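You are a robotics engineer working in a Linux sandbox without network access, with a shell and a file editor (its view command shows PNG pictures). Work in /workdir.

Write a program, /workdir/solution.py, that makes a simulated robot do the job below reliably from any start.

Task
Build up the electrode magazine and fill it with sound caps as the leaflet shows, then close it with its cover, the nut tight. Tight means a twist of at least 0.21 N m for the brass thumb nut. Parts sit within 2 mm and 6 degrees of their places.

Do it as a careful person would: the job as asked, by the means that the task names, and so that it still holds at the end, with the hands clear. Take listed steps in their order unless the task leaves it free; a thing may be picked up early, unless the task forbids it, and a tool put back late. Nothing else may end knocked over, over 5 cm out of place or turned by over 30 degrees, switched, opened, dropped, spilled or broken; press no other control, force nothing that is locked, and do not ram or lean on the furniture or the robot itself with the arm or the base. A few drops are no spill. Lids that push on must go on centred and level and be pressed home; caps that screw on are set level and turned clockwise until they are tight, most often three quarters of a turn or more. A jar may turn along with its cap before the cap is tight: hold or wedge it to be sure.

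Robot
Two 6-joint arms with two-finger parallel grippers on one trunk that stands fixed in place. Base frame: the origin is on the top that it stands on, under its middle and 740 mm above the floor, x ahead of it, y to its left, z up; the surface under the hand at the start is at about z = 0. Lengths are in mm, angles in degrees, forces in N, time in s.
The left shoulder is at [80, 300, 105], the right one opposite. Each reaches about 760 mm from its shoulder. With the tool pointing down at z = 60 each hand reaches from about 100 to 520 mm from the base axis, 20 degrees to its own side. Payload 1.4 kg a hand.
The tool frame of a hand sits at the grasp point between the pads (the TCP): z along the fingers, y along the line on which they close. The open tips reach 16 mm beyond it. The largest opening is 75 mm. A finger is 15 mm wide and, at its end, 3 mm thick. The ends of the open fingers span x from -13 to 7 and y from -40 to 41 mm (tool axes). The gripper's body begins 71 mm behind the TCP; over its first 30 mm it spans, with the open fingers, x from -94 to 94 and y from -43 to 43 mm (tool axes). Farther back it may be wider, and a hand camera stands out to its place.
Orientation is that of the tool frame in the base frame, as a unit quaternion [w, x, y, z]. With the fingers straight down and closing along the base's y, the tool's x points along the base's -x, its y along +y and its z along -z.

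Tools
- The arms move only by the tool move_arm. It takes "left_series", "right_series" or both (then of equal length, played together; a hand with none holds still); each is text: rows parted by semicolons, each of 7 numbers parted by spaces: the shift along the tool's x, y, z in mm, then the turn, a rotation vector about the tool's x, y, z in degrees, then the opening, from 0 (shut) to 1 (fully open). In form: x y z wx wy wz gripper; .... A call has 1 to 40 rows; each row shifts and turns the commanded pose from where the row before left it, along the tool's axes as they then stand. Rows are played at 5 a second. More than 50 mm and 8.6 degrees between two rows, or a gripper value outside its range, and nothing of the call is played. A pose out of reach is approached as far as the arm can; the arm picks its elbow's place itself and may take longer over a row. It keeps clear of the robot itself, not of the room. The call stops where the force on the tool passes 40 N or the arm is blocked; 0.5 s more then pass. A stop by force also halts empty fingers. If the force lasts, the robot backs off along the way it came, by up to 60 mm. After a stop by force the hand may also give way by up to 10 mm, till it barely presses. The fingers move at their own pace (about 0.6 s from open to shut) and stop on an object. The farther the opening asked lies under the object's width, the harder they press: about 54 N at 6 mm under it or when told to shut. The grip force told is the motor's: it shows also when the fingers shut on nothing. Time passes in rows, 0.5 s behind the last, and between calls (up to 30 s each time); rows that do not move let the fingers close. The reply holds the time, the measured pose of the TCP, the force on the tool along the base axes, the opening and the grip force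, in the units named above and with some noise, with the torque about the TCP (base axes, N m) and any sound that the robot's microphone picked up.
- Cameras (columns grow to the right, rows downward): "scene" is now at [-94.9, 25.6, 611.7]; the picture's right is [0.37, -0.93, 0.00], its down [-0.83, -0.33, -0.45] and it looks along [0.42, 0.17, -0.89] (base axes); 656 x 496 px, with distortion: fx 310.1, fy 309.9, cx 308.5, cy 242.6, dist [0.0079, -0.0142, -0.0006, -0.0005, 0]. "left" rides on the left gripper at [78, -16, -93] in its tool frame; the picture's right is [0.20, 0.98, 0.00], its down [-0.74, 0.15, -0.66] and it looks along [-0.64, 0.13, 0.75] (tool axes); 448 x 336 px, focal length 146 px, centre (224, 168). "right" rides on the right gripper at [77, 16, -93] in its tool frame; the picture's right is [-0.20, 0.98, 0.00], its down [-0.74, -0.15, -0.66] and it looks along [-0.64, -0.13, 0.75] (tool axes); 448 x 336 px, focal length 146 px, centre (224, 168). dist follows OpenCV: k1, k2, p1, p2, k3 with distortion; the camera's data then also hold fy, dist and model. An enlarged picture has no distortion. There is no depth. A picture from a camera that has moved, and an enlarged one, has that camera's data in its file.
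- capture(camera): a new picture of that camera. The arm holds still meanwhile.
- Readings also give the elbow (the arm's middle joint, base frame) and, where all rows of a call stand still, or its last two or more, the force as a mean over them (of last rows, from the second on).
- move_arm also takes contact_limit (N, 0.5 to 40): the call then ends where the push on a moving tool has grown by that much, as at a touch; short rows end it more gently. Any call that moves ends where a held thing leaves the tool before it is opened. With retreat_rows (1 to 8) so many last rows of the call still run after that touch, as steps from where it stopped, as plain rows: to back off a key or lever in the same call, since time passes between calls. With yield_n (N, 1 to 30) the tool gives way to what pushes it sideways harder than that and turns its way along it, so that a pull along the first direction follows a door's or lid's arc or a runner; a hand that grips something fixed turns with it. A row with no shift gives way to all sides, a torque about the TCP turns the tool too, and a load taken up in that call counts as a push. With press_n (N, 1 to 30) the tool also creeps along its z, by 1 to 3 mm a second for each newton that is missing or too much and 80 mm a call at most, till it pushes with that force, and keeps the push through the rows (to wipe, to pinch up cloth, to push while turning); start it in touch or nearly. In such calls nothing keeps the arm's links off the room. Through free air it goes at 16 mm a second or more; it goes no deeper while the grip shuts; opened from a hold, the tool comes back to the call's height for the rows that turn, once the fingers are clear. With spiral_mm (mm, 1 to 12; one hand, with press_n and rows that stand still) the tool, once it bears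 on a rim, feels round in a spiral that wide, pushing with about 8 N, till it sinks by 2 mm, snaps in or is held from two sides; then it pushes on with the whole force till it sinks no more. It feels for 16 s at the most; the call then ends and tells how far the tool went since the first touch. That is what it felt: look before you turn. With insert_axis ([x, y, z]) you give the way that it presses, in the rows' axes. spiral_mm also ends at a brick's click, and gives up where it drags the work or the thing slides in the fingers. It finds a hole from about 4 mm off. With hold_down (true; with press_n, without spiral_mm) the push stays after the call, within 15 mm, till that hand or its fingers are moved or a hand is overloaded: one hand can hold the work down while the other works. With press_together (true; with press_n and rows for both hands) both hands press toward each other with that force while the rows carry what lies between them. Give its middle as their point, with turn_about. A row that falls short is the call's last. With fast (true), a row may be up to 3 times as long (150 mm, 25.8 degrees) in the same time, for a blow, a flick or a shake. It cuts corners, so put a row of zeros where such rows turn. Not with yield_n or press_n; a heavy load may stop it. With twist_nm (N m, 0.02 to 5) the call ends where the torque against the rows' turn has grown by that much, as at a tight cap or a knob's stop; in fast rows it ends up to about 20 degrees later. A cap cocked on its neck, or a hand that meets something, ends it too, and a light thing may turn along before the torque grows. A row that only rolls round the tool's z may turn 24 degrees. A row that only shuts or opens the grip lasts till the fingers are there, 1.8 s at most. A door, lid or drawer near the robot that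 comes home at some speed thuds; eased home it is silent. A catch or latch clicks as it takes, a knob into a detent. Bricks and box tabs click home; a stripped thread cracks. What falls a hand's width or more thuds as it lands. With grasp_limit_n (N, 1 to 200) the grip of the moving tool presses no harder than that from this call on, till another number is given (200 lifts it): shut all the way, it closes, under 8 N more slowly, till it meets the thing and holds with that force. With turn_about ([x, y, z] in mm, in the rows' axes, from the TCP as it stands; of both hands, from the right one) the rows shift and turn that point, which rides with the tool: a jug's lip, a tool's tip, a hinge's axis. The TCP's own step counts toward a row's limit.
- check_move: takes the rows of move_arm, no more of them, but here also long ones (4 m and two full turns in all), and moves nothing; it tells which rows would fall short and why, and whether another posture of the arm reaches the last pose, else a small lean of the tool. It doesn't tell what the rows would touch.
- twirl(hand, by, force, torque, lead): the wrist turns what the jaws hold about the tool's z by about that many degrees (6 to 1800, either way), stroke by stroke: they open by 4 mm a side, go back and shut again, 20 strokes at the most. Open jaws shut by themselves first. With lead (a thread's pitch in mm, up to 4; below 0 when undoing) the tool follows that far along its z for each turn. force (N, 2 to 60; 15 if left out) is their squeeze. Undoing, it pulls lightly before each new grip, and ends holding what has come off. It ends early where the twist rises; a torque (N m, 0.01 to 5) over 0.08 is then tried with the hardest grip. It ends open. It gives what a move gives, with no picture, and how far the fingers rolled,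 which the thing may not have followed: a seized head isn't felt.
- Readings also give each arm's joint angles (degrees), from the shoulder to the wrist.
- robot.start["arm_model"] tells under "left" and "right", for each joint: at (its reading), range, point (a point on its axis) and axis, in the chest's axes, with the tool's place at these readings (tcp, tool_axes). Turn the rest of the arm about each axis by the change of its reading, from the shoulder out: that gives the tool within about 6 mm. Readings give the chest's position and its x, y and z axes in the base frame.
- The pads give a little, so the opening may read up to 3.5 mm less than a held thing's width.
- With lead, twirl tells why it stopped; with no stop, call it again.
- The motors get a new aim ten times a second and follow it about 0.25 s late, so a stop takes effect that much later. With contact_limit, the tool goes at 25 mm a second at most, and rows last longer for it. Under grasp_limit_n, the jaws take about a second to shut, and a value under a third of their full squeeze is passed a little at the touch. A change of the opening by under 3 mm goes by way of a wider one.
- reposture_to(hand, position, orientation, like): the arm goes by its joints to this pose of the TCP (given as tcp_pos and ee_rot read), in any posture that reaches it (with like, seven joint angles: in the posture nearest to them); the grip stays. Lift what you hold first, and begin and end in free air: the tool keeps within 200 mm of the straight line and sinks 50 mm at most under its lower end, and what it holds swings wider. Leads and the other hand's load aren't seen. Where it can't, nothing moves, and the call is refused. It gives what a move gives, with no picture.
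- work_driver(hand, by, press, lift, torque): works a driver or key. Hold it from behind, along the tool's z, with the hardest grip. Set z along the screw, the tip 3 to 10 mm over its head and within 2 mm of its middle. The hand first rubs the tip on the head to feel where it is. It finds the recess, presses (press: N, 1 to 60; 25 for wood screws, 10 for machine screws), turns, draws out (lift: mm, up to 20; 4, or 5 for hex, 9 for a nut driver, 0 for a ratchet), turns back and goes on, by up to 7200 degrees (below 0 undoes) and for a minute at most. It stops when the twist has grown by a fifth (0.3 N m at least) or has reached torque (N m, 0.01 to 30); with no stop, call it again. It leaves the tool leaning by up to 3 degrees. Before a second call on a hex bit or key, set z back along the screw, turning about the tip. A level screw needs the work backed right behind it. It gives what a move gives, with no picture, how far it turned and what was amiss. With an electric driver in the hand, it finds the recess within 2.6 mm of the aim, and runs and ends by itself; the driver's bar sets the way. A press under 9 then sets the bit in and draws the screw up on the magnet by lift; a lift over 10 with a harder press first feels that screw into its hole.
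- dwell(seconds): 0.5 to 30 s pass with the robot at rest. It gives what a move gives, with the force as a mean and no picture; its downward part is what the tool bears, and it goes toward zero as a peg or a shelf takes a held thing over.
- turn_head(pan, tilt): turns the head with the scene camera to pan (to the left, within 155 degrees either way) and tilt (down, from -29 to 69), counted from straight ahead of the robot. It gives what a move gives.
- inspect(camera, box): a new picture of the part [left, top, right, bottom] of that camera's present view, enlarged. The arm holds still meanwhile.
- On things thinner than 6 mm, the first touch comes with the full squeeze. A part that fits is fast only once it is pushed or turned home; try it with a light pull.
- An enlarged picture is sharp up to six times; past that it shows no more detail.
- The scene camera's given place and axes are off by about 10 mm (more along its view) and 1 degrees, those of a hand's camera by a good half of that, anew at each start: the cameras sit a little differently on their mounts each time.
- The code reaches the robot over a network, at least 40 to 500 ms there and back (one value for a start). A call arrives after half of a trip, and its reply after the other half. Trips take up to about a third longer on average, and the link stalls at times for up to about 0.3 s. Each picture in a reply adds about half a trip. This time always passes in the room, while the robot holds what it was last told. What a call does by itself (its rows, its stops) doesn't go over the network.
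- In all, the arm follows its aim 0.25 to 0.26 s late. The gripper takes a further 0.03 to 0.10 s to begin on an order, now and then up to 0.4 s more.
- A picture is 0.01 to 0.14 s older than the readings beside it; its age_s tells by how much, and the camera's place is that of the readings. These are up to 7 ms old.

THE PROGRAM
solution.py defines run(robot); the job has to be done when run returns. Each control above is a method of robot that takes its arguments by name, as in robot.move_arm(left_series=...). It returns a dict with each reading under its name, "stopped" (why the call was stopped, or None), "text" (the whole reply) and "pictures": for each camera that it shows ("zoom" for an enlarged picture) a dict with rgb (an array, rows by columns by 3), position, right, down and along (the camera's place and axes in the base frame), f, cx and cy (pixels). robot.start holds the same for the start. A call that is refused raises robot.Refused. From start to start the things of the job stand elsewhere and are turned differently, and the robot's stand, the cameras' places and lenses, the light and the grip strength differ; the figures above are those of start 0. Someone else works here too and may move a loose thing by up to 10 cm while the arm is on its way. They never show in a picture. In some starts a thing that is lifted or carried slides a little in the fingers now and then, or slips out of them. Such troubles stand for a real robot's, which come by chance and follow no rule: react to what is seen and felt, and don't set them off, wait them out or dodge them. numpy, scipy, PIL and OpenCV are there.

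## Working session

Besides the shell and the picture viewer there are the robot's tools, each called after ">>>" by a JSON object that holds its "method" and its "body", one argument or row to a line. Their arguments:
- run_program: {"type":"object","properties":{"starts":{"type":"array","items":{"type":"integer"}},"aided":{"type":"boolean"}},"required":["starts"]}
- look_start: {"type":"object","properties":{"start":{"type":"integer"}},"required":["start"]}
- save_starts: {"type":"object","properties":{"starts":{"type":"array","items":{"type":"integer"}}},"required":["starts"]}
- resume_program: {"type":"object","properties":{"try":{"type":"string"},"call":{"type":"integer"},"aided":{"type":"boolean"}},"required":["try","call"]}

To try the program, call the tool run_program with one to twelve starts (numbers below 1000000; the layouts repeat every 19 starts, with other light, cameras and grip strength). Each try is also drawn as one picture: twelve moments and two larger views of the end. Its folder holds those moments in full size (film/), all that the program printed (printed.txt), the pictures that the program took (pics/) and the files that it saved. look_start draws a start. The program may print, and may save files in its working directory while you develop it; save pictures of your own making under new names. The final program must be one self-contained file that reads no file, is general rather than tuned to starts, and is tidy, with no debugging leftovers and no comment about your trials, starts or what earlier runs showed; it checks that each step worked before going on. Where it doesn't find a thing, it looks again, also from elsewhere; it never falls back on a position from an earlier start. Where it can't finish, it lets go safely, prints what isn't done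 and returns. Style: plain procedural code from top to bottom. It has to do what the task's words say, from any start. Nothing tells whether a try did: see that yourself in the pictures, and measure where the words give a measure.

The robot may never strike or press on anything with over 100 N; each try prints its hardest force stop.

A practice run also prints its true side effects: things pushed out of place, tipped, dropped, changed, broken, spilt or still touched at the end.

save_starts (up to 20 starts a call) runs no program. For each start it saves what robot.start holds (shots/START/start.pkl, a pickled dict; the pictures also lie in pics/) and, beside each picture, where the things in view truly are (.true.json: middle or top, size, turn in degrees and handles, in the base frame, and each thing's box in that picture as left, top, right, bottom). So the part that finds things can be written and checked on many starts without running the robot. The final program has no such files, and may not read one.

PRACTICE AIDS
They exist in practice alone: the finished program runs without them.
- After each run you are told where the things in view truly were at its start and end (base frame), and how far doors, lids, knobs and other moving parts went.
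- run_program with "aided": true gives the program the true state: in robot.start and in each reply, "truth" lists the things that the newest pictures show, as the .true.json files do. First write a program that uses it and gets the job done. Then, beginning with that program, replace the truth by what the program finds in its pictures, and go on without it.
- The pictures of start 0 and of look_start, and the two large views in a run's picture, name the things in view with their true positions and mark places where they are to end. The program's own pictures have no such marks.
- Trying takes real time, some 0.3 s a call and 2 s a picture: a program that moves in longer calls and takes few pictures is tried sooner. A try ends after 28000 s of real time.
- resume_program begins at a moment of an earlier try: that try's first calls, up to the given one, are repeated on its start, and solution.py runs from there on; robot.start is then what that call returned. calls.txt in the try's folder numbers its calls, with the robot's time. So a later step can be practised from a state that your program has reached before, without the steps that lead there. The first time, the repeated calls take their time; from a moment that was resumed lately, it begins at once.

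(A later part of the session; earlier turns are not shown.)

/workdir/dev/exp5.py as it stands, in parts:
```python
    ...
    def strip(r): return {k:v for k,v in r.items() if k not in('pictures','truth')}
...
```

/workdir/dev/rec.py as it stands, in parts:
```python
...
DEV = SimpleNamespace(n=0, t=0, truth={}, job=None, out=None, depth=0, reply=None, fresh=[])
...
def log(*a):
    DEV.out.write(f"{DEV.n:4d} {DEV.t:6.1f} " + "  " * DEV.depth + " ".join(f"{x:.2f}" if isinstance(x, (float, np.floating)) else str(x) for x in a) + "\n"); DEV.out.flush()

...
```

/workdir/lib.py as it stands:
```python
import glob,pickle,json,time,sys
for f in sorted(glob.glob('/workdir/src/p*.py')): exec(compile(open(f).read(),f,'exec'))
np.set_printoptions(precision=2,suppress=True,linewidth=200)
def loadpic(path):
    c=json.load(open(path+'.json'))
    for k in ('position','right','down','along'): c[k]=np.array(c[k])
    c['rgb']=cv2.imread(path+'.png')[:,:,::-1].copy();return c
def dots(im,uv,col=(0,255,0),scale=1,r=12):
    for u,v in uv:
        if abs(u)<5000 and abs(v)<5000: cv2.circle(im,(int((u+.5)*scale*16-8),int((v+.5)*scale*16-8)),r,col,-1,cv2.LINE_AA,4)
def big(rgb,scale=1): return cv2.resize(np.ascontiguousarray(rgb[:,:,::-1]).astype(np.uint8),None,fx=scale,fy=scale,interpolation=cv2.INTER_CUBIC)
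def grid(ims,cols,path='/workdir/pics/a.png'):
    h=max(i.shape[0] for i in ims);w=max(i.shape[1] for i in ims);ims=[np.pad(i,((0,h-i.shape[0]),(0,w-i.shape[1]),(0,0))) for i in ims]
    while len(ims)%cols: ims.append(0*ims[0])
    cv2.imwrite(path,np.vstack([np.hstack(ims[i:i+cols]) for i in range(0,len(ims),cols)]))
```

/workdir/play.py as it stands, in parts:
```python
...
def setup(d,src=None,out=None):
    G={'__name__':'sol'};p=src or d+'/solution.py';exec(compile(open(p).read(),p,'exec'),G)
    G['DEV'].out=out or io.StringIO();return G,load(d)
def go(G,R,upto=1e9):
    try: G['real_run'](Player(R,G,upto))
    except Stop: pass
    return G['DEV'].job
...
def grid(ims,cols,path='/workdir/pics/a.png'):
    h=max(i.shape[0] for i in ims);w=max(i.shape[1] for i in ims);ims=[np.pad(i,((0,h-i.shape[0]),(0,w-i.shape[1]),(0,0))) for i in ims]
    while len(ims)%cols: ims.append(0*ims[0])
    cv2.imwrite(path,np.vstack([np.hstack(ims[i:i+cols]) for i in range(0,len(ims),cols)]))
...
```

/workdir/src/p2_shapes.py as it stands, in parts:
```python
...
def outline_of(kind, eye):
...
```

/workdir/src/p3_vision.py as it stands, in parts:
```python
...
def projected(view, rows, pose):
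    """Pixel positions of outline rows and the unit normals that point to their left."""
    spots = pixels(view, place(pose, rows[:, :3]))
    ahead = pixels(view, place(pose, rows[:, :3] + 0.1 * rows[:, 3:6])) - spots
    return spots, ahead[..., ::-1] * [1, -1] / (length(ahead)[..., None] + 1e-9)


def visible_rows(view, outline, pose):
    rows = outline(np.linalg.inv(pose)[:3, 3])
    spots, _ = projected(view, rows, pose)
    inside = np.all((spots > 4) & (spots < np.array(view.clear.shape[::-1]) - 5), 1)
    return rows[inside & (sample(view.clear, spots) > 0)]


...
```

```bash
cd /workdir
cat > lg.sh <<'EOF'
#!/bin/bash
# lg.sh RUN first last : compact log
awk -v a=$2 -v b=$3 '$1>=a && $1<=b' /workdir/runs/$1/log.txt | sed 's/sup \([0-9.]*\) surp \([0-9]*\)[.0-9]* n [0-9]* \[[^]]*\]/\1 s\2/; s/look_at_magazine/mag/; s/look_at_held/held/; s/look_at_part/part/; s/ \+/ /g; s/\.0\([],]\)/\1/g; s/ yaw [-0-9.]*//; s/ F \[[^]]*\]//' | cut -c1-${4:-170}
EOF
chmod +x lg.sh; ./lg.sh 025_start2 0 330 | head -150
```

```text
 4 14.1 survey
 28 26.1 survey -> True housing [ 313.4 -248.5 -0. ] carrier [179 -11 13] 1.00; cover [273 176 8] 1.00; copper [ 384 -501 15] 0.86; copper [ 328 -468 15] 0.84; copper [ 4
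 28 26.1 plan_grasp -> carrier [179.2 -10.6 12.5] lean 0.00 right tilt 16.00 q [ 67. 7.7 117.8 40.6 -8.1 -29.6]
 28 26.1 calibrate right
 31 40.0 find_fingers -> True
 32 40.0 mag -> 0.74 s2
 35 44.3 mag -> 0.57 s2
 36 44.3 CHECK_MOVE ["right hand would fall short: row 12, 13, 14, 15, 16, 17, 30, 33, 34, 35, 36, 37, 38, 39, 40 (row 12: the arm would meet the robot's body; short by 3
 37 44.3 CHECK_MOVE ["right hand would fall short: row 17, 18, 19, 20, 21, 22, 23, 24, 25, 26, 27, 28, 29, 30, 31, 32, 33, 34, 35, 36, 37, 38, 39 (row 17: the arm would m
 38 44.3 CHECK_MOVE ["right hand would fall short: row 17, 18, 19, 20, 21, 22, 23, 24, 25, 26, 27, 28, 29, 30, 31, 32, 33, 34, 35, 36, 37, 38, 39 (row 17: the arm would m
 41 53.6 mag -> 0.68 s3
 44 58.5 mag -> 0.62 s1
 47 63.8 mag -> 0.63 s1
 50 70.1 mag -> 0.67 s0
 50 70.1 calibrate -> True zero [-0. 0.2 -0.4 0.1 -0.5 -3.7] base [-5.7 -3.4 -2.5 -0. -0.6 -0.9] mount [ 2.6 2.4 -6.9 -0.2 0. -0.4]
 50 70.1 plan_grasp -> carrier [179.2 -10.6 12.5] lean 0.00 right tilt 16.00 q [ 66.9 9.3 115.8 43.1 -10.6 -36.7]
 50 70.1 pick right
 53 73.7 part -> 0.84 s0 carrier [178.8 -9.6 12.5] lean 0.00 true [179, -5, 13] tilt 0
 54 75.7 move_tool -> True [30 16] miss [-1.8 1.5 0. ]
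 55 75.7 part -> 0.83 s0 carrier [178.9 -9.9 12.5] lean 0.00 true [179, -5, 13] tilt 0
 56 77.7 move_tool -> True [8 0] miss [1.3 0.6 0.4]
 57 77.7 part -> 0.83 s0 carrier [179.4 -10. 12.5] lean 0.01 true [179, -5, 13] tilt 0
 59 81.3 move_tool -> True [12 45] miss [-1.9 -1.9 -2.9]
 60 81.3 held -> 0.78 s0 rel [ 139.8 -234. 42.3] lean 0.99 open 33.90 true [177, -7, 54] tilt 1
 60 81.3 pick -> held
 60 81.3 seat_part right
 60 81.3 put_in right
 60 81.3 line_up right
 63 86.0 mag -> 0.89 s1 rel [ 2.8 -0.4 93.2] lean 0.58 open 33.90 true [313, -239, 105] tilt 1
 64 86.0 held -> 0.78 s0 rel [ 2.8 -0.4 93.2] lean 0.60 open 33.90 true [313, -239, 105] tilt 1
 66 88.2 mag -> 0.87 s0 rel [ 1.2 -0.1 79. ] lean 1.22 open 33.90 true [314, -240, 91] tilt 1
 68 91.2 aim -> 1.78
 69 91.2 mag -> 0.89 s0 rel [-0.7 -0.5 79.2] lean 1.63 open 33.90 true [316, -239, 91] tilt 2
 69 91.2 aim -> 0.42
 70 91.2 held -> 0.79 s0 rel [-0.7 -0.5 79.2] lean 1.63 open 33.90 true [316, -239, 91] tilt 2
 70 91.2 line_up -> True
 72 94.7 lower -> -0.73
 73 94.7 mag -> 0.88 s1 rel [ 0.7 -0.3 68.3] lean 0.96 open 33.90 true [315, -240, 80] tilt 1
 74 97.7 move_tool -> True [43. 28.7 14.3 0. ] miss [-0.1 -0.6 1.4]
 76 100.2 lower -> 0.76
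 77 100.2 mag -> 0.75 s1 rel [ 0.1 0.3 24.7] lean 0.09 open 33.90 true [315, -240, 37] tilt 0
 78 100.2 held -> 0.80 s0 rel [ 0.2 0.3 24.8] lean 0.13 open 33.90 true [315, -240, 37] tilt 0
 78 100.2 put_in -> True
 78 100.2 let_go right
 80 104.1 move_tool -> True [12 25 45] miss [-0.4 0.2 -0.6]
 80 104.1 let_go -> True
 80 104.1 seat_part -> True
 80 104.1 plan_grasp -> red [ 155.2 -408.9 11. ] lean 0.00 right tilt 8.00 q [-49.7 -24.4 145. 53.7 6. 41.5]
 80 104.1 pick right
 83 108.2 part -> none red [ 155.2 -408.9 11. ] lean 0.00 true [162, -308, 11] tilt 0
 83 108.2 pick -> lost
 84 114.5 survey
 142 162.7 survey -> True housing [ 313.4 -248.5 -0. ] cover [272 176 8] 1.00; copper [ 384 -501 15] 0.85; copper [ 328 -468 15] 0.85; copper [ 468 -366 11] 0.80; copper 
 142 162.7 plan_grasp -> red [ 159.1 -314.1 11. ] lean 0.00 right tilt 10.00 q [-26. -17.3 144.6 62.1 -4.4 34.4]
 142 162.7 pick right
 145 170.5 part -> 0.68 s0 red [ 158.1 -314.1 11. ] lean 0.00 true [162, -308, 11] tilt 0
 146 172.6 move_tool -> True [30 16] miss [-2.3 -0.2 -0.6]
 147 172.6 part -> 0.60 s0 red [ 158.3 -314.3 10.9] lean 0.00 true [162, -308, 11] tilt 0
 148 174.6 move_tool -> True [8 0] miss [-0.8 -0.7 0.6]
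 149 174.6 part -> 0.60 s0 red [ 158.4 -314.6 11. ] lean 0.00 true [162, -308, 11] tilt 0
 151 178.2 move_tool -> True [12 45] miss [-2. 0.6 0.2]
 152 178.2 held -> 0.66 s0 rel [155.9 68.1 45.1] lean 0.61 open 17.40 true [161, -309, 56] tilt 0
 152 178.2 pick -> held
 152 178.2 seat_part right
 152 178.2 put_in right
 152 178.2 line_up right
 155 181.5 mag -> 0.83 s7 rel [54.8 -0.8 50.5] lean 0.70 open 17.40 true [261, -240, 62] tilt 0
 156 181.5 held -> 0.49 s1 rel [54.3 -0.6 49.1] lean 0.71 open 17.40 true [261, -240, 62] tilt 0
 158 183.7 mag -> 0.82 s0 rel [56.2 -1.3 35.2] lean 1.91 open 17.40 true [258, -239, 48] tilt 2
 160 186.8 aim -> 1.13
 161 186.8 mag -> 0.82 s1 rel [56.7 -1. 35.4] lean 1.77 open 17.40 true [258, -239, 48] tilt 1
 161 186.8 aim -> 0.61
 162 186.8 held -> 0.53 s0 rel [56.6 -0.9 35.2] lean 1.65 open 17.40 true [258, -239, 48] tilt 1
 162 186.8 line_up -> True
 163 188.9 lower -> 0.16
 164 188.9 mag -> 0.78 s9 rel [58.6 -0.2 26. ] lean 0.91 open 17.40 true [256, -240, 39] tilt 1
 165 188.9 held -> 0.51 s2 rel [59.3 -0.5 27.9] lean 1.03 open 17.40 true [256, -240, 39] tilt 1
 165 188.9 put_in -> True
 165 188.9 let_go right
 167 192.6 move_tool -> True [12 25 45] miss [-1.8 -0.3 -2.5]
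 167 192.6 let_go -> True
 167 192.6 seat_part -> True
 167 192.6 plan_grasp -> copper [ 327.7 -468. 15. ] lean 0.00 right tilt 8.00 q [-30.1 15.6 108.8 48.5 0.9 4.7]
 167 192.6 pick right
 170 195.7 part -> 0.72 s0 copper [ 329.2 -470.7 15. ] lean 0.01 true [334, -460, 15] tilt 0
 171 197.9 move_tool -> True [30 16] miss [-0.2 -0.2 0.9]
 172 197.9 part -> 0.56 s0 copper [ 329.3 -470.7 15. ] lean 0.01 true [334, -460, 15] tilt 0
 173 199.9 move_tool -> True [8 0] miss [-0.4 0.3 -0.1]
 174 199.9 part -> 0.54 s0 copper [ 329.3 -470.4 15. ] lean 0.01 true [334, -460, 15] tilt 0
 176 203.5 move_tool -> True [12 45] miss [ 0.2 0.2 -0.1]
 177 203.5 held -> 0.80 s2 rel [-18.8 220. 51.2] lean 2.19 open 14.60 true [334, -460, 60] tilt 0
 177 203.5 pick -> held
 177 203.5 seat_part right
 177 203.5 set_down right
 180 210.2 move_tool -> True [20. 8. -0.5] miss [-3.4 0.4 2.2]
 180 210.2 let_go right
 182 213.5 move_tool -> True [12 25 45] miss [-1.2 -0.1 -1.9]
 182 213.5 let_go -> True
 182 213.5 set_down -> True
 182 213.5 seat_part -> True
 182 213.5 plan_grasp -> copper [ 467.8 -365.6 11. ] lean 0.00 right tilt 10.00 q [ 2.5 31.4 90.6 57.1 10.3 -95.8]
 182 213.5 pick right
 185 217.5 part -> 0.74 s0 copper [ 469.2 -366.5 11. ] lean 0.01 true [472, -356, 11] tilt 0
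 186 219.7 move_tool -> True [30 16] miss [ 0.3 0.9 -0.9]
 187 219.7 part -> 0.67 s0 copper [ 469.5 -366.8 11. ] lean 0.01 true [472, -356, 11] tilt 0
 188 221.7 move_tool -> True [8 0] miss [ 0. -0.2 -0.2]
 189 221.7 part -> 0.70 s1 copper [ 469.2 -368. 11.1] lean 0.02 true [472, -356, 11] tilt 0
 191 225.3 move_tool -> True [12 45] miss [-0. -0.1 -1.8]
 192 225.3 held -> 0.80 s0 rel [-158. 118.2 45.2] lean 1.19 open 14.30 true [473, -357, 55] tilt 1
 192 225.3 pick -> held
 192 225.3 seat_part right
 192 225.3 set_down right
 195 231.3 move_tool -> True [20. 8. -0.5] miss [-1.2 0.2 1.2]
 195 231.3 let_go right
 197 234.6 move_tool -> True [12 25 45] miss [-0.1 0. 1.7]
 197 234.6 let_go -> True
 197 234.6 set_down -> True
 197 234.6 seat_part -> True
 197 234.6 plan_grasp -> copper [288. -56. 11.] lean 0.00 right tilt 16.00 q [ 47.5 12.8 113.1 38.4 -0.1 3.5]
 197 234.6 pick right
 200 240.1 part -> 0.60 s0 copper [286.1 -54.4 11. ] lean 0.00 true [284, -48, 11] tilt 0
 201 242.2 move_tool -> True [30 16] miss [-1.6 0.3 -0.8]
 202 242.2 part -> 0.61 s0 copper [285.6 -54.1 10.9] lean 0.00 true [284, -48, 11] tilt 0
 203 244.2 move_tool -> True [8 0] miss [ 0.5 1.4 -0.2]
 204 244.2 part -> 0.60 s0 copper [286.3 -54.5 10.9] lean 0.01 true [284, -48, 11] tilt 0
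 206 247.8 move_tool -> True [12 45] miss [-0.4 -1.5 -0.7]
 207 247.8 held -> 0.73 s4 rel [ 33.1 -189.6 47.4] lean 1.76 open 14.30 true [284, -51, 55] tilt 0
 207 247.8 pick -> held
 207 247.8 seat_part right
 207 247.8 set_down right
 210 252.0 move_tool -> True [20. 8. -0.5] miss [-0.3 -3.9 2.9]
 210 252.0 let_go right
 212 255.2 move_tool -> True [12 25 45] miss [ 0.6 0.1 -0.3]
 212 255.2 let_go -> True
 212 255.2 set_down -> True
 212 255.2 seat_part -> True
 212 255.2 plan_grasp -> copper [ 464.4 -409.3 11. ] lean 0.00 right tilt 31.00 q [-14.9 18.2 109.9 21.9 -4.8 -5.6]
 212 255.2 pick right
 215 260.1 part -> 0.61 s0 copper [ 464. -410.5 11. ] lean 0.00 true [470, -399, 11] tilt 0
 216 262.4 move_tool -> True [30 16] miss [-1.5 -0.2 -2.5]
 217 262.4 part -> 0.65 s0 copper [ 464.5 -410. 11.1] lean 0.00 true [470, -399, 11] tilt 0
 218 264.2 move_tool -> True [8 0] miss [-0.1 -1.6 -2.7]
 219 264.2 part -> 0.57 s0 copper [ 464.7 -410. 11.1] lean 0.00 true [470, -399, 11] tilt 0
 220 265.9 move_tool -> True [0] miss [-0.1 -1.3 -2.5]
 221 265.9 part -> 0.61 s0 copper [ 465. -409.9 11.1] lean 0.00 true [470, -399, 11] tilt 0
 222 267.7 move_tool -> True [0] miss [-0.2 -1.2 -0.6]
 223 267.7 part -> 0.62 s0 copper [ 465.4 -410. 11.1] lean 0.00 true [470, -399, 11] tilt 0
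 225 271.3 move_tool -> True [12 45] miss [-0.8 -0.5 0.4]
 226 271.3 held -> 0.69 s2 rel [-152.7 159. 47.4] lean 3.40 open 14.30 true [469, -400, 57] tilt 0
 226 271.3 pick -> held
```

```bash
cd /workdir && cat > ev.py <<'EOF'
import sys,re,glob,collections
# ev.py RUNNO [starts] : one-line story of each try
for d in sorted(glob.glob(f'/workdir/runs/{sys.argv[1]}_start*'),key=lambda d:int(d.split('start')[-1])):
    if len(sys.argv)>2 and d.split('start')[-1] not in sys.argv[2:]: continue
    out=[];kind='';tries=0
    for l in open(d+'/log.txt'):
        w=l.split()
        if len(w)<3 or not w[0].isdigit(): 
            if 'Error' in l: out.append(l.strip()[:100])
            continue
        n,e=w[0],' '.join(w[2:])
        if e.startswith('plan_grasp'): 
            kind=w[4][:3] if w[4]!='carrier' else 'CAR';tries=0
            if e.endswith('none'): out.append(f'NOPLAN-{kind}')
        elif e=='survey': out.append(f'SURVEY@{n}')
        elif e.startswith('pick ->') and 'held' not in e: out.append(f'{w[-1]}-{kind}@{n}')
        elif e.startswith('line_up ->'):
            tries+=1
            if 'False' in e: out.append(f'NOLINE@{n}')
        elif e.startswith('put_in ->'): out.append(f'{kind}{"" if tries==1 else "*"+str(tries)+"@"+n}' if 'True' in e else f'NOPUT-{kind}@{n}')
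        elif e.startswith('set_down ->'): out.append('r' if 'True' in e else f'NOSET@{n}')
        elif e.startswith('screw_on ->'): out.append('NUT='+w[-1])
        elif e.startswith('start_thread ->'): out.append(f'thread{tries}'+('' if 'True' in e else 'FAIL'))
        elif e.startswith('STOPPED') and 'torque grew' not in e: out.append(('SLIP' if 'left the tool' in e else 'FORCE' if 'force' in e else 'STOP')+f'-{kind}@{n}')
        elif e.startswith('MOVE_ARM'): out.append(f'REACH@{n}')
        elif e.startswith('SOUND'): out.append(f'SOUND@{n}')
        elif e.startswith('calibrate -> False'): out.append(f'NOCAL@{n}')
        elif e.startswith('NOTE'): out.append('_'.join(w[3:])[:30]+f'@{n}')
        elif e.startswith('END'): out.append(f'END n={n} t={w[1]} wall={w[-1]}')
    s=[];
    for o in out:
        b=o.split('@')[0]
        if s and s[-1][0]==b: s[-1][2]+=1
        else: s.append([b,o,1])
    t=' '.join(o+(f'x{c}' if c>1 else '') for b,o,c in s)
    print(d.split('start')[-1],':',t if len(t)<1100 else t[:800]+' ... '+t[-300:])
EOF
python3 ev.py 025
```

```text
0 : SURVEY@4 CAR red rx20 NOPUT-cop@509 r SURVEY@516 rx8 NOPUT-cop@763 r SURVEY@769 rx2 cop rx12 NOPUT-cop@1233 r SURVEY@1239 r NOPUT-cop@1461 r SURVEY@1467 rx4 cop rx74 FORCE-cop@2987 rx24 NOPUT-cop@3436 END n=3436 t=4007.7 wall=5098.66
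2 : SURVEY@4 CAR lost-red@83 SURVEY@84 red rx68 cop rx135 cop rx60 cop rx3 NOPUT-cop@4736 r SURVEY@4742 rx11 NOPUT-cop@5164 r SURVEY@5170 rx6 cop*4@5534 rx5 cop*2@5718 cop r sil*2@5862 r sil*3@5975 sil lost-sil@6024 SURVEY@6025 lost-sil@6054 END n=6054 t=7368.2 wall=8947.82
3 : SURVEY@4 CAR red rx56 NOPUT-cop@1144 r SURVEY@1150 rx3 NOPUT-cop@1341 r SURVEY@1347 rx11 NOPUT-cop@1635 r SURVEY@1641 rx58 cop rx74 cop*3@3984 rx56 cop rx194 REACH@8510 FORCE-cop@8518 cop*2@8534 rx36 cop rx360 cop moved-sil@15206 silx2 lost-sil@15296 SURVEY@15297 lost-sil@15333 END n=15333 t=19842.1 wall=23917.76
5 : SURVEY@4 CAR lost-red@121 SURVEY@122 red rx246 NOPUT-cop@4316 r SURVEY@4322 rx2 lost-cop@4433 SURVEY@4434 NOPUT-cop@4603 r SURVEY@4610 rx4 NOPUT-cop@4958 END n=4958 t=6931.2 wall=7909.05
11 : SURVEY@4 CAR red rx16 cop*2@429 NOPUT-cop@505 r SURVEY@511 rx12 NOPUT-cop@812 r SURVEY@818 rx3 cop rx4 cop rx4 cop rx17 NOPUT-cop@1585 r SURVEY@1591 rx30 cop r NOPUT-cop@2425 r SURVEY@2431 rx19 NOPUT-cop@2942 END n=2942 t=4349.8 wall=5587.81
13 : SURVEY@4 NOCAL@72 SURVEY@73 lost-CAR@104 SURVEY@106 CAR red rx409 FORCE-cop@7836 rx63 cop*2@8852 rx626
16 : SURVEY@4 CAR red r lost-cop@153 SURVEY@154 rx228 cop rx62 cop*2@4988 rx2 cop rx2 cop*2@5219 cop*3@5302 FORCE-cop@5314 lost-cop@5316 SURVEY@5317 rx407 NOLINE@11956 NOPUT-cop@11956 r SURVEY@11962 rx2 cop lost-sil@12081 SURVEY@12082 lost-sil@12120 END n=12120 t=13993.4 wall=17517.95
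18 : SURVEY@4 CAR red rx183 copx2 rx96 cop*2@4706 rx74 cop rx2 cop cop*2@6168 lost-sil@6173 SURVEY@6175 lost-sil@6235 SURVEY@6237 lost-sil@6301 SURVEY@6303 lost-sil@6361 SURVEY@6363 lost-sil@6423 END n=6423 t=8002.0 wall=9620.16
```

```bash
cd /workdir && ./lg.sh 025_start0 440 509 130 | grep -v 'line_up'; echo; ./lg.sh 025_start11 436 505 130 | grep -v line_up | head -40
```

```text
 440 591.2 mag -> 0.81 s1 rel [-37.9 -43.8 38.4] lean 1.17 open 14.30 true [393, 107, 49] tilt 1
 444 596.8 aim -> 0.93
 445 596.8 held -> 0.44 s3 rel [-36.4 -43.2 40.1] lean 0.58 open 14.30 true [393, 107, 50] tilt 1
 446 596.8 mag -> 0.80 s1 rel [-35.9 -43. 39.8] lean 0.68 open 14.30 true [393, 107, 50] tilt 1
 447 596.8 held -> 0.50 s2 rel [-34.7 -42.3 40.4] lean 0.45 open 14.30 true [393, 107, 50] tilt 1
 449 599.4 mag -> 0.78 s2 rel [-41.1 -45. 41.5] lean 1.76 open 14.30 true [399, 104, 51] tilt 1
 450 601.3 aim -> 2.15
 451 601.3 mag -> 0.77 s0 rel [-38.6 -44.3 40.3] lean 1.19 open 14.30 true [397, 106, 49] tilt 0
 451 601.3 aim -> 0.40
 452 601.3 held -> 0.53 s0 rel [-39.4 -44.8 40.1] lean 1.28 open 14.30 true [397, 106, 49] tilt 0
 453 601.3 mag -> 0.78 s0 rel [-39.3 -44.8 40.1] lean 1.26 open 14.30 true [397, 106, 49] tilt 0
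 454 601.3 held -> 0.53 s0 rel [-39.4 -44.9 40. ] lean 1.22 open 14.30 true [397, 106, 49] tilt 0
 456 604.1 mag -> 0.79 s0 rel [-39.4 -45.1 39.1] lean 1.31 open 14.30 true [397, 106, 49] tilt 0
 458 607.1 aim -> 1.08
 459 607.1 held -> 0.55 s0 rel [-38.5 -44.1 38.9] lean 0.83 open 14.30 true [396, 106, 48] tilt 0
 462 611.4 lower -> 1.22
 463 611.4 mag -> 0.77 s2 rel [-35.6 -43.5 27. ] lean 1.31 open 14.30 true [394, 107, 37] tilt 2
 464 611.4 held -> 0.39 s11 rel [-36.5 -44. 30.8] lean 3.97 open 14.30 true [394, 107, 37] tilt 2
 465 613.7 move_tool -> True [10. 17. 24.] miss [ 1.4 -0.2 -0.2]
 468 615.3 mag -> 0.77 s5 rel [-37.6 -44.3 51.8] lean 0.18 open 14.30 true [395, 107, 57] tilt 2
 469 615.3 held -> 0.66 s12 rel [-36.4 -43.6 48.1] lean 2.97 open 14.30 true [395, 107, 57] tilt 2
 471 617.2 mag -> 0.77 s0 rel [-38.6 -44.6 37.3] lean 1.01 open 14.30 true [397, 106, 46] tilt 0
 471 617.2 aim -> 0.34
 472 617.2 held -> 0.61 s0 rel [-39.1 -44.9 37.1] lean 0.82 open 14.30 true [397, 106, 46] tilt 0
 475 622.2 lower -> 7.49
 476 622.2 mag -> 0.77 s1 rel [-39.3 -45. 33.7] lean 0.37 open 14.30 true [397, 106, 43] tilt 0
 477 622.2 held -> 0.65 s0 rel [-39.2 -45. 33.7] lean 0.80 open 14.30 true [397, 106, 43] tilt 0
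 478 624.3 move_tool -> True [10. 17. 24.] miss [ 0.7 1.5 -0.9]
 481 625.9 mag -> 0.81 s1 rel [-36.8 -43.5 52.7] lean 0.24 open 14.30 true [394, 107, 62] tilt 1
 482 625.9 held -> 0.68 s1 rel [-36.3 -43.2 53. ] lean 1.90 open 14.30 true [394, 107, 62] tilt 1
 484 628.0 mag -> 0.78 s1 rel [-39.5 -44.1 40. ] lean 1.53 open 14.30 true [397, 105, 49] tilt 1
 484 628.0 aim -> 0.64
 485 628.0 held -> 0.55 s0 rel [-40. -44.2 39.8] lean 0.92 open 14.30 true [397, 105, 49] tilt 1
 488 633.1 lower -> 7.92
 489 633.1 mag -> 0.77 s0 rel [-39.6 -44.2 33.8] lean 0.15 open 14.30 true [397, 105, 43] tilt 1
 490 633.1 held -> 0.59 s0 rel [-39.2 -44.2 33.9] lean 1.17 open 14.30 true [397, 105, 43] tilt 1
 491 635.3 move_tool -> True [10. 17. 24.] miss [-0. -0.2 0.8]
 494 636.9 mag -> 0.81 s1 rel [-35.4 -42.7 50.4] lean 0.21 open 14.30 true [393, 107, 60] tilt 1
 495 636.9 held -> 0.67 s0 rel [-35.1 -42.5 50.6] lean 1.42 open 14.30 true [393, 107, 60] tilt 1
 497 638.8 mag -> 0.79 s1 rel [-36.3 -42.9 37.3] lean 0.75 open 14.30 true [394, 106, 46] tilt 1
 501 644.4 aim -> 2.74
 502 644.4 mag -> 0.78 s0 rel [-39. -44.7 38.5] lean 1.55 open 14.30 true [397, 106, 48] tilt 1
 502 644.4 aim -> 0.51
 503 644.4 held -> 0.60 s0 rel [-39.6 -45. 38.3] lean 1.18 open 14.30 true [397, 106, 48] tilt 1
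 506 649.4 lower -> 7.66
 507 649.4 mag -> 0.77 s1 rel [-39.4 -44.7 33.8] lean 0.50 open 14.30 true [397, 106, 43] tilt 1
 508 649.4 held -> 0.60 s0 rel [-39.1 -44.7 33.8] lean 0.51 open 14.30 true [397, 106, 43] tilt 1
 509 651.6 move_tool -> True [10. 17. 24.] miss [-0.8 1.6 -0.9]
 509 651.6 put_in -> False
 509 651.6 seat_part -> False
 509 651.6 set_down left

 436 685.4 part -> 0.61 s0 copper [519.8 10.2 11. ] lean 0.00 true [519, 9, 11] tilt 0
 437 688.1 move_tool -> True [8 0] miss [ 1.2 -0.2 0.6]
 438 688.1 part -> 0.62 s0 copper [520.5 10.4 11. ] lean 0.00 true [519, 9, 11] tilt 0
 440 692.7 move_tool -> True [12 45] miss [ 1.3 -0. -0.2]
 441 692.7 held -> 0.66 s0 rel [-203.3 -16.8 43.7] lean 6.80 open 14.50 true [525, 6, 54] tilt 5
 441 692.7 pick -> held
 441 692.7 seat_part left
 441 692.7 put_in left
 444 696.1 mag -> 0.75 s12 rel [-38.4 -42.4 53. ] lean 0.20 open 14.50 true [428, 140, 64] tilt 2
 445 696.1 held -> 0.66 s0 rel [-38.3 -42.3 53.1] lean 0.37 open 14.50 true [428, 140, 64] tilt 2
 447 699.7 mag -> 0.72 s4 rel [-38.1 -43.7 38.6] lean 0.99 open 14.50 true [428, 141, 50] tilt 1
 449 703.7 aim -> 0.94
 450 703.7 held -> 0.44 s1 rel [-38.2 -43.4 39.8] lean 0.42 open 14.50 true [429, 141, 50] tilt 1
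 451 703.7 mag -> 0.74 s2 rel [-37.7 -43.4 39.5] lean 0.50 open 14.50 true [429, 141, 50] tilt 1
 452 703.7 held -> 0.45 s0 rel [-37.4 -43.2 39.6] lean 1.05 open 14.50 true [429, 141, 50] tilt 1
 454 708.2 mag -> 0.71 s5 rel [-39. -44.5 36.8] lean 1.04 open 14.50 true [431, 141, 47] tilt 1
 458 715.6 aim -> 0.75
 459 715.6 held -> 0.42 s0 rel [-38.2 -43.4 36.7] lean 0.67 open 14.50 true [430, 141, 47] tilt 1
 461 719.8 lower -> 0.93
 462 719.8 mag -> 0.73 s2 rel [-36.5 -43. 26.7] lean 0.92 open 14.50 true [428, 141, 37] tilt 1
 463 719.8 held -> none rel [-36.5 -43. 26.7] lean 0.92 open 14.50 true [428, 141, 37] tilt 1
 464 723.2 move_tool -> True [10. 17. 24.] miss [-0.1 0.5 -0.2]
 467 725.3 mag -> 0.76 s3 rel [-36.4 -43.4 50.8] lean 0.36 open 14.50 true [429, 142, 61] tilt 0
 468 725.3 held -> 0.63 s2 rel [-35.6 -42.4 51.4] lean 1.09 open 14.50 true [429, 142, 61] tilt 0
 470 728.5 mag -> 0.73 s7 rel [-39.8 -44.4 40.7] lean 1.30 open 14.50 true [433, 140, 50] tilt 0
 470 728.5 aim -> 0.65
 471 728.5 held -> 0.50 s1 rel [-40.1 -44.7 40.9] lean 4.03 open 14.50 true [433, 140, 50] tilt 0
 474 735.3 lower -> 7.88
 475 735.3 mag -> 0.72 s1 rel [-39.4 -44.4 33.8] lean 2.98 open 14.50 true [433, 140, 43] tilt 1
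 476 735.3 held -> 0.50 s0 rel [-40. -44.8 33.4] lean 2.53 open 14.50 true [433, 140, 43] tilt 1
 477 738.9 move_tool -> True [10. 17. 24.] miss [-0.7 -0.1 2.1]
 480 741.1 mag -> 0.79 s1 rel [-37. -42.6 52.6] lean 0.06 open 14.50 true [429, 141, 62] tilt 3
 481 741.1 held -> 0.65 s0 rel [-36.7 -42.2 52.9] lean 0.26 open 14.50 true [429, 140, 62] tilt 3
 483 744.7 mag -> 0.73 s2 rel [-39.5 -43.5 40. ] lean 1.38 open 14.50 true [432, 140, 49] tilt 2
 483 744.7 aim -> 0.48
 484 744.7 held -> 0.42 s0 rel [-39.5 -43.8 39.9] lean 2.66 open 14.50 true [432, 140, 49] tilt 2
 487 751.8 lower -> 0.74
 488 751.8 mag -> 0.74 s2 rel [-36.1 -42.5 26.5] lean 0.69 open 14.50 true [429, 141, 36] tilt 4
 489 751.8 held -> none rel [-36.1 -42.5 26.5] lean 0.69 open 14.50 true [430, 141, 36] tilt 4
 490 755.3 move_tool -> True [10. 17. 24.] miss [-0.1 0.6 -2.2]
```

```bash
cd /workdir && cat > t36.py <<'EOF'
from play import *
import play,pickle
def load(d,n):
    R=[];f=open(d+'/rec.pkl','rb')
    for _ in range(n+2): R.append(pickle.load(f))
    return R
run,upto=sys.argv[1],int(sys.argv[2])
play.load=lambda d:load(d,upto)
G,R=play.setup('/workdir/runs/'+run);S=[]
f=G['look_at_held']
def g(job,hand,*a):
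    V=[];s0=G['search']
    def s1(view,*a,**k): V.append(view);return s0(view,*a,**k)
    G['search']=s1;r=f(job,hand,*a);G['search']=s0
    V[0].blurred={}
    S.append((G['DEV'].n,job.arms[hand].part.kind,V[0],np.linalg.inv(G['camera_pose'](V[0],job.errors))@job.fixed['housing'],r and r.pose,G['camera_mount'](job,hand)));return r
G['look_at_held']=g
go(G,R,upto)
pickle.dump(S,open(f'held_{run}.pkl','wb'));print(len(S))
EOF
(OMP_NUM_THREADS=1 timeout 500 python3 t36.py 025_start0 509 & OMP_NUM_THREADS=1 timeout 500 python3 t36.py 025_start11 505; wait)
cat > t37.py <<'EOF'
exec(open('/workdir/lib.py').read())
ims=[]
for run,ns in (('025_start0',(477,490,469)),('025_start11',(476,450,445))):
    for n,k,v,H,fit,M in pickle.load(open(f'held_{run}.pkl','rb')):
        if n in ns:
            im=big(np.clip(v.image*1.2,0,255),2);rows=visible_rows(v,lambda e:outline_of(k,e),fit);dots(im,projected(v,rows,fit)[0],(0,255,0),2,18);ims.append(im[40:640,200:700])
grid(ims,3)
EOF
python3 t37.py
```

```text
46
45
```

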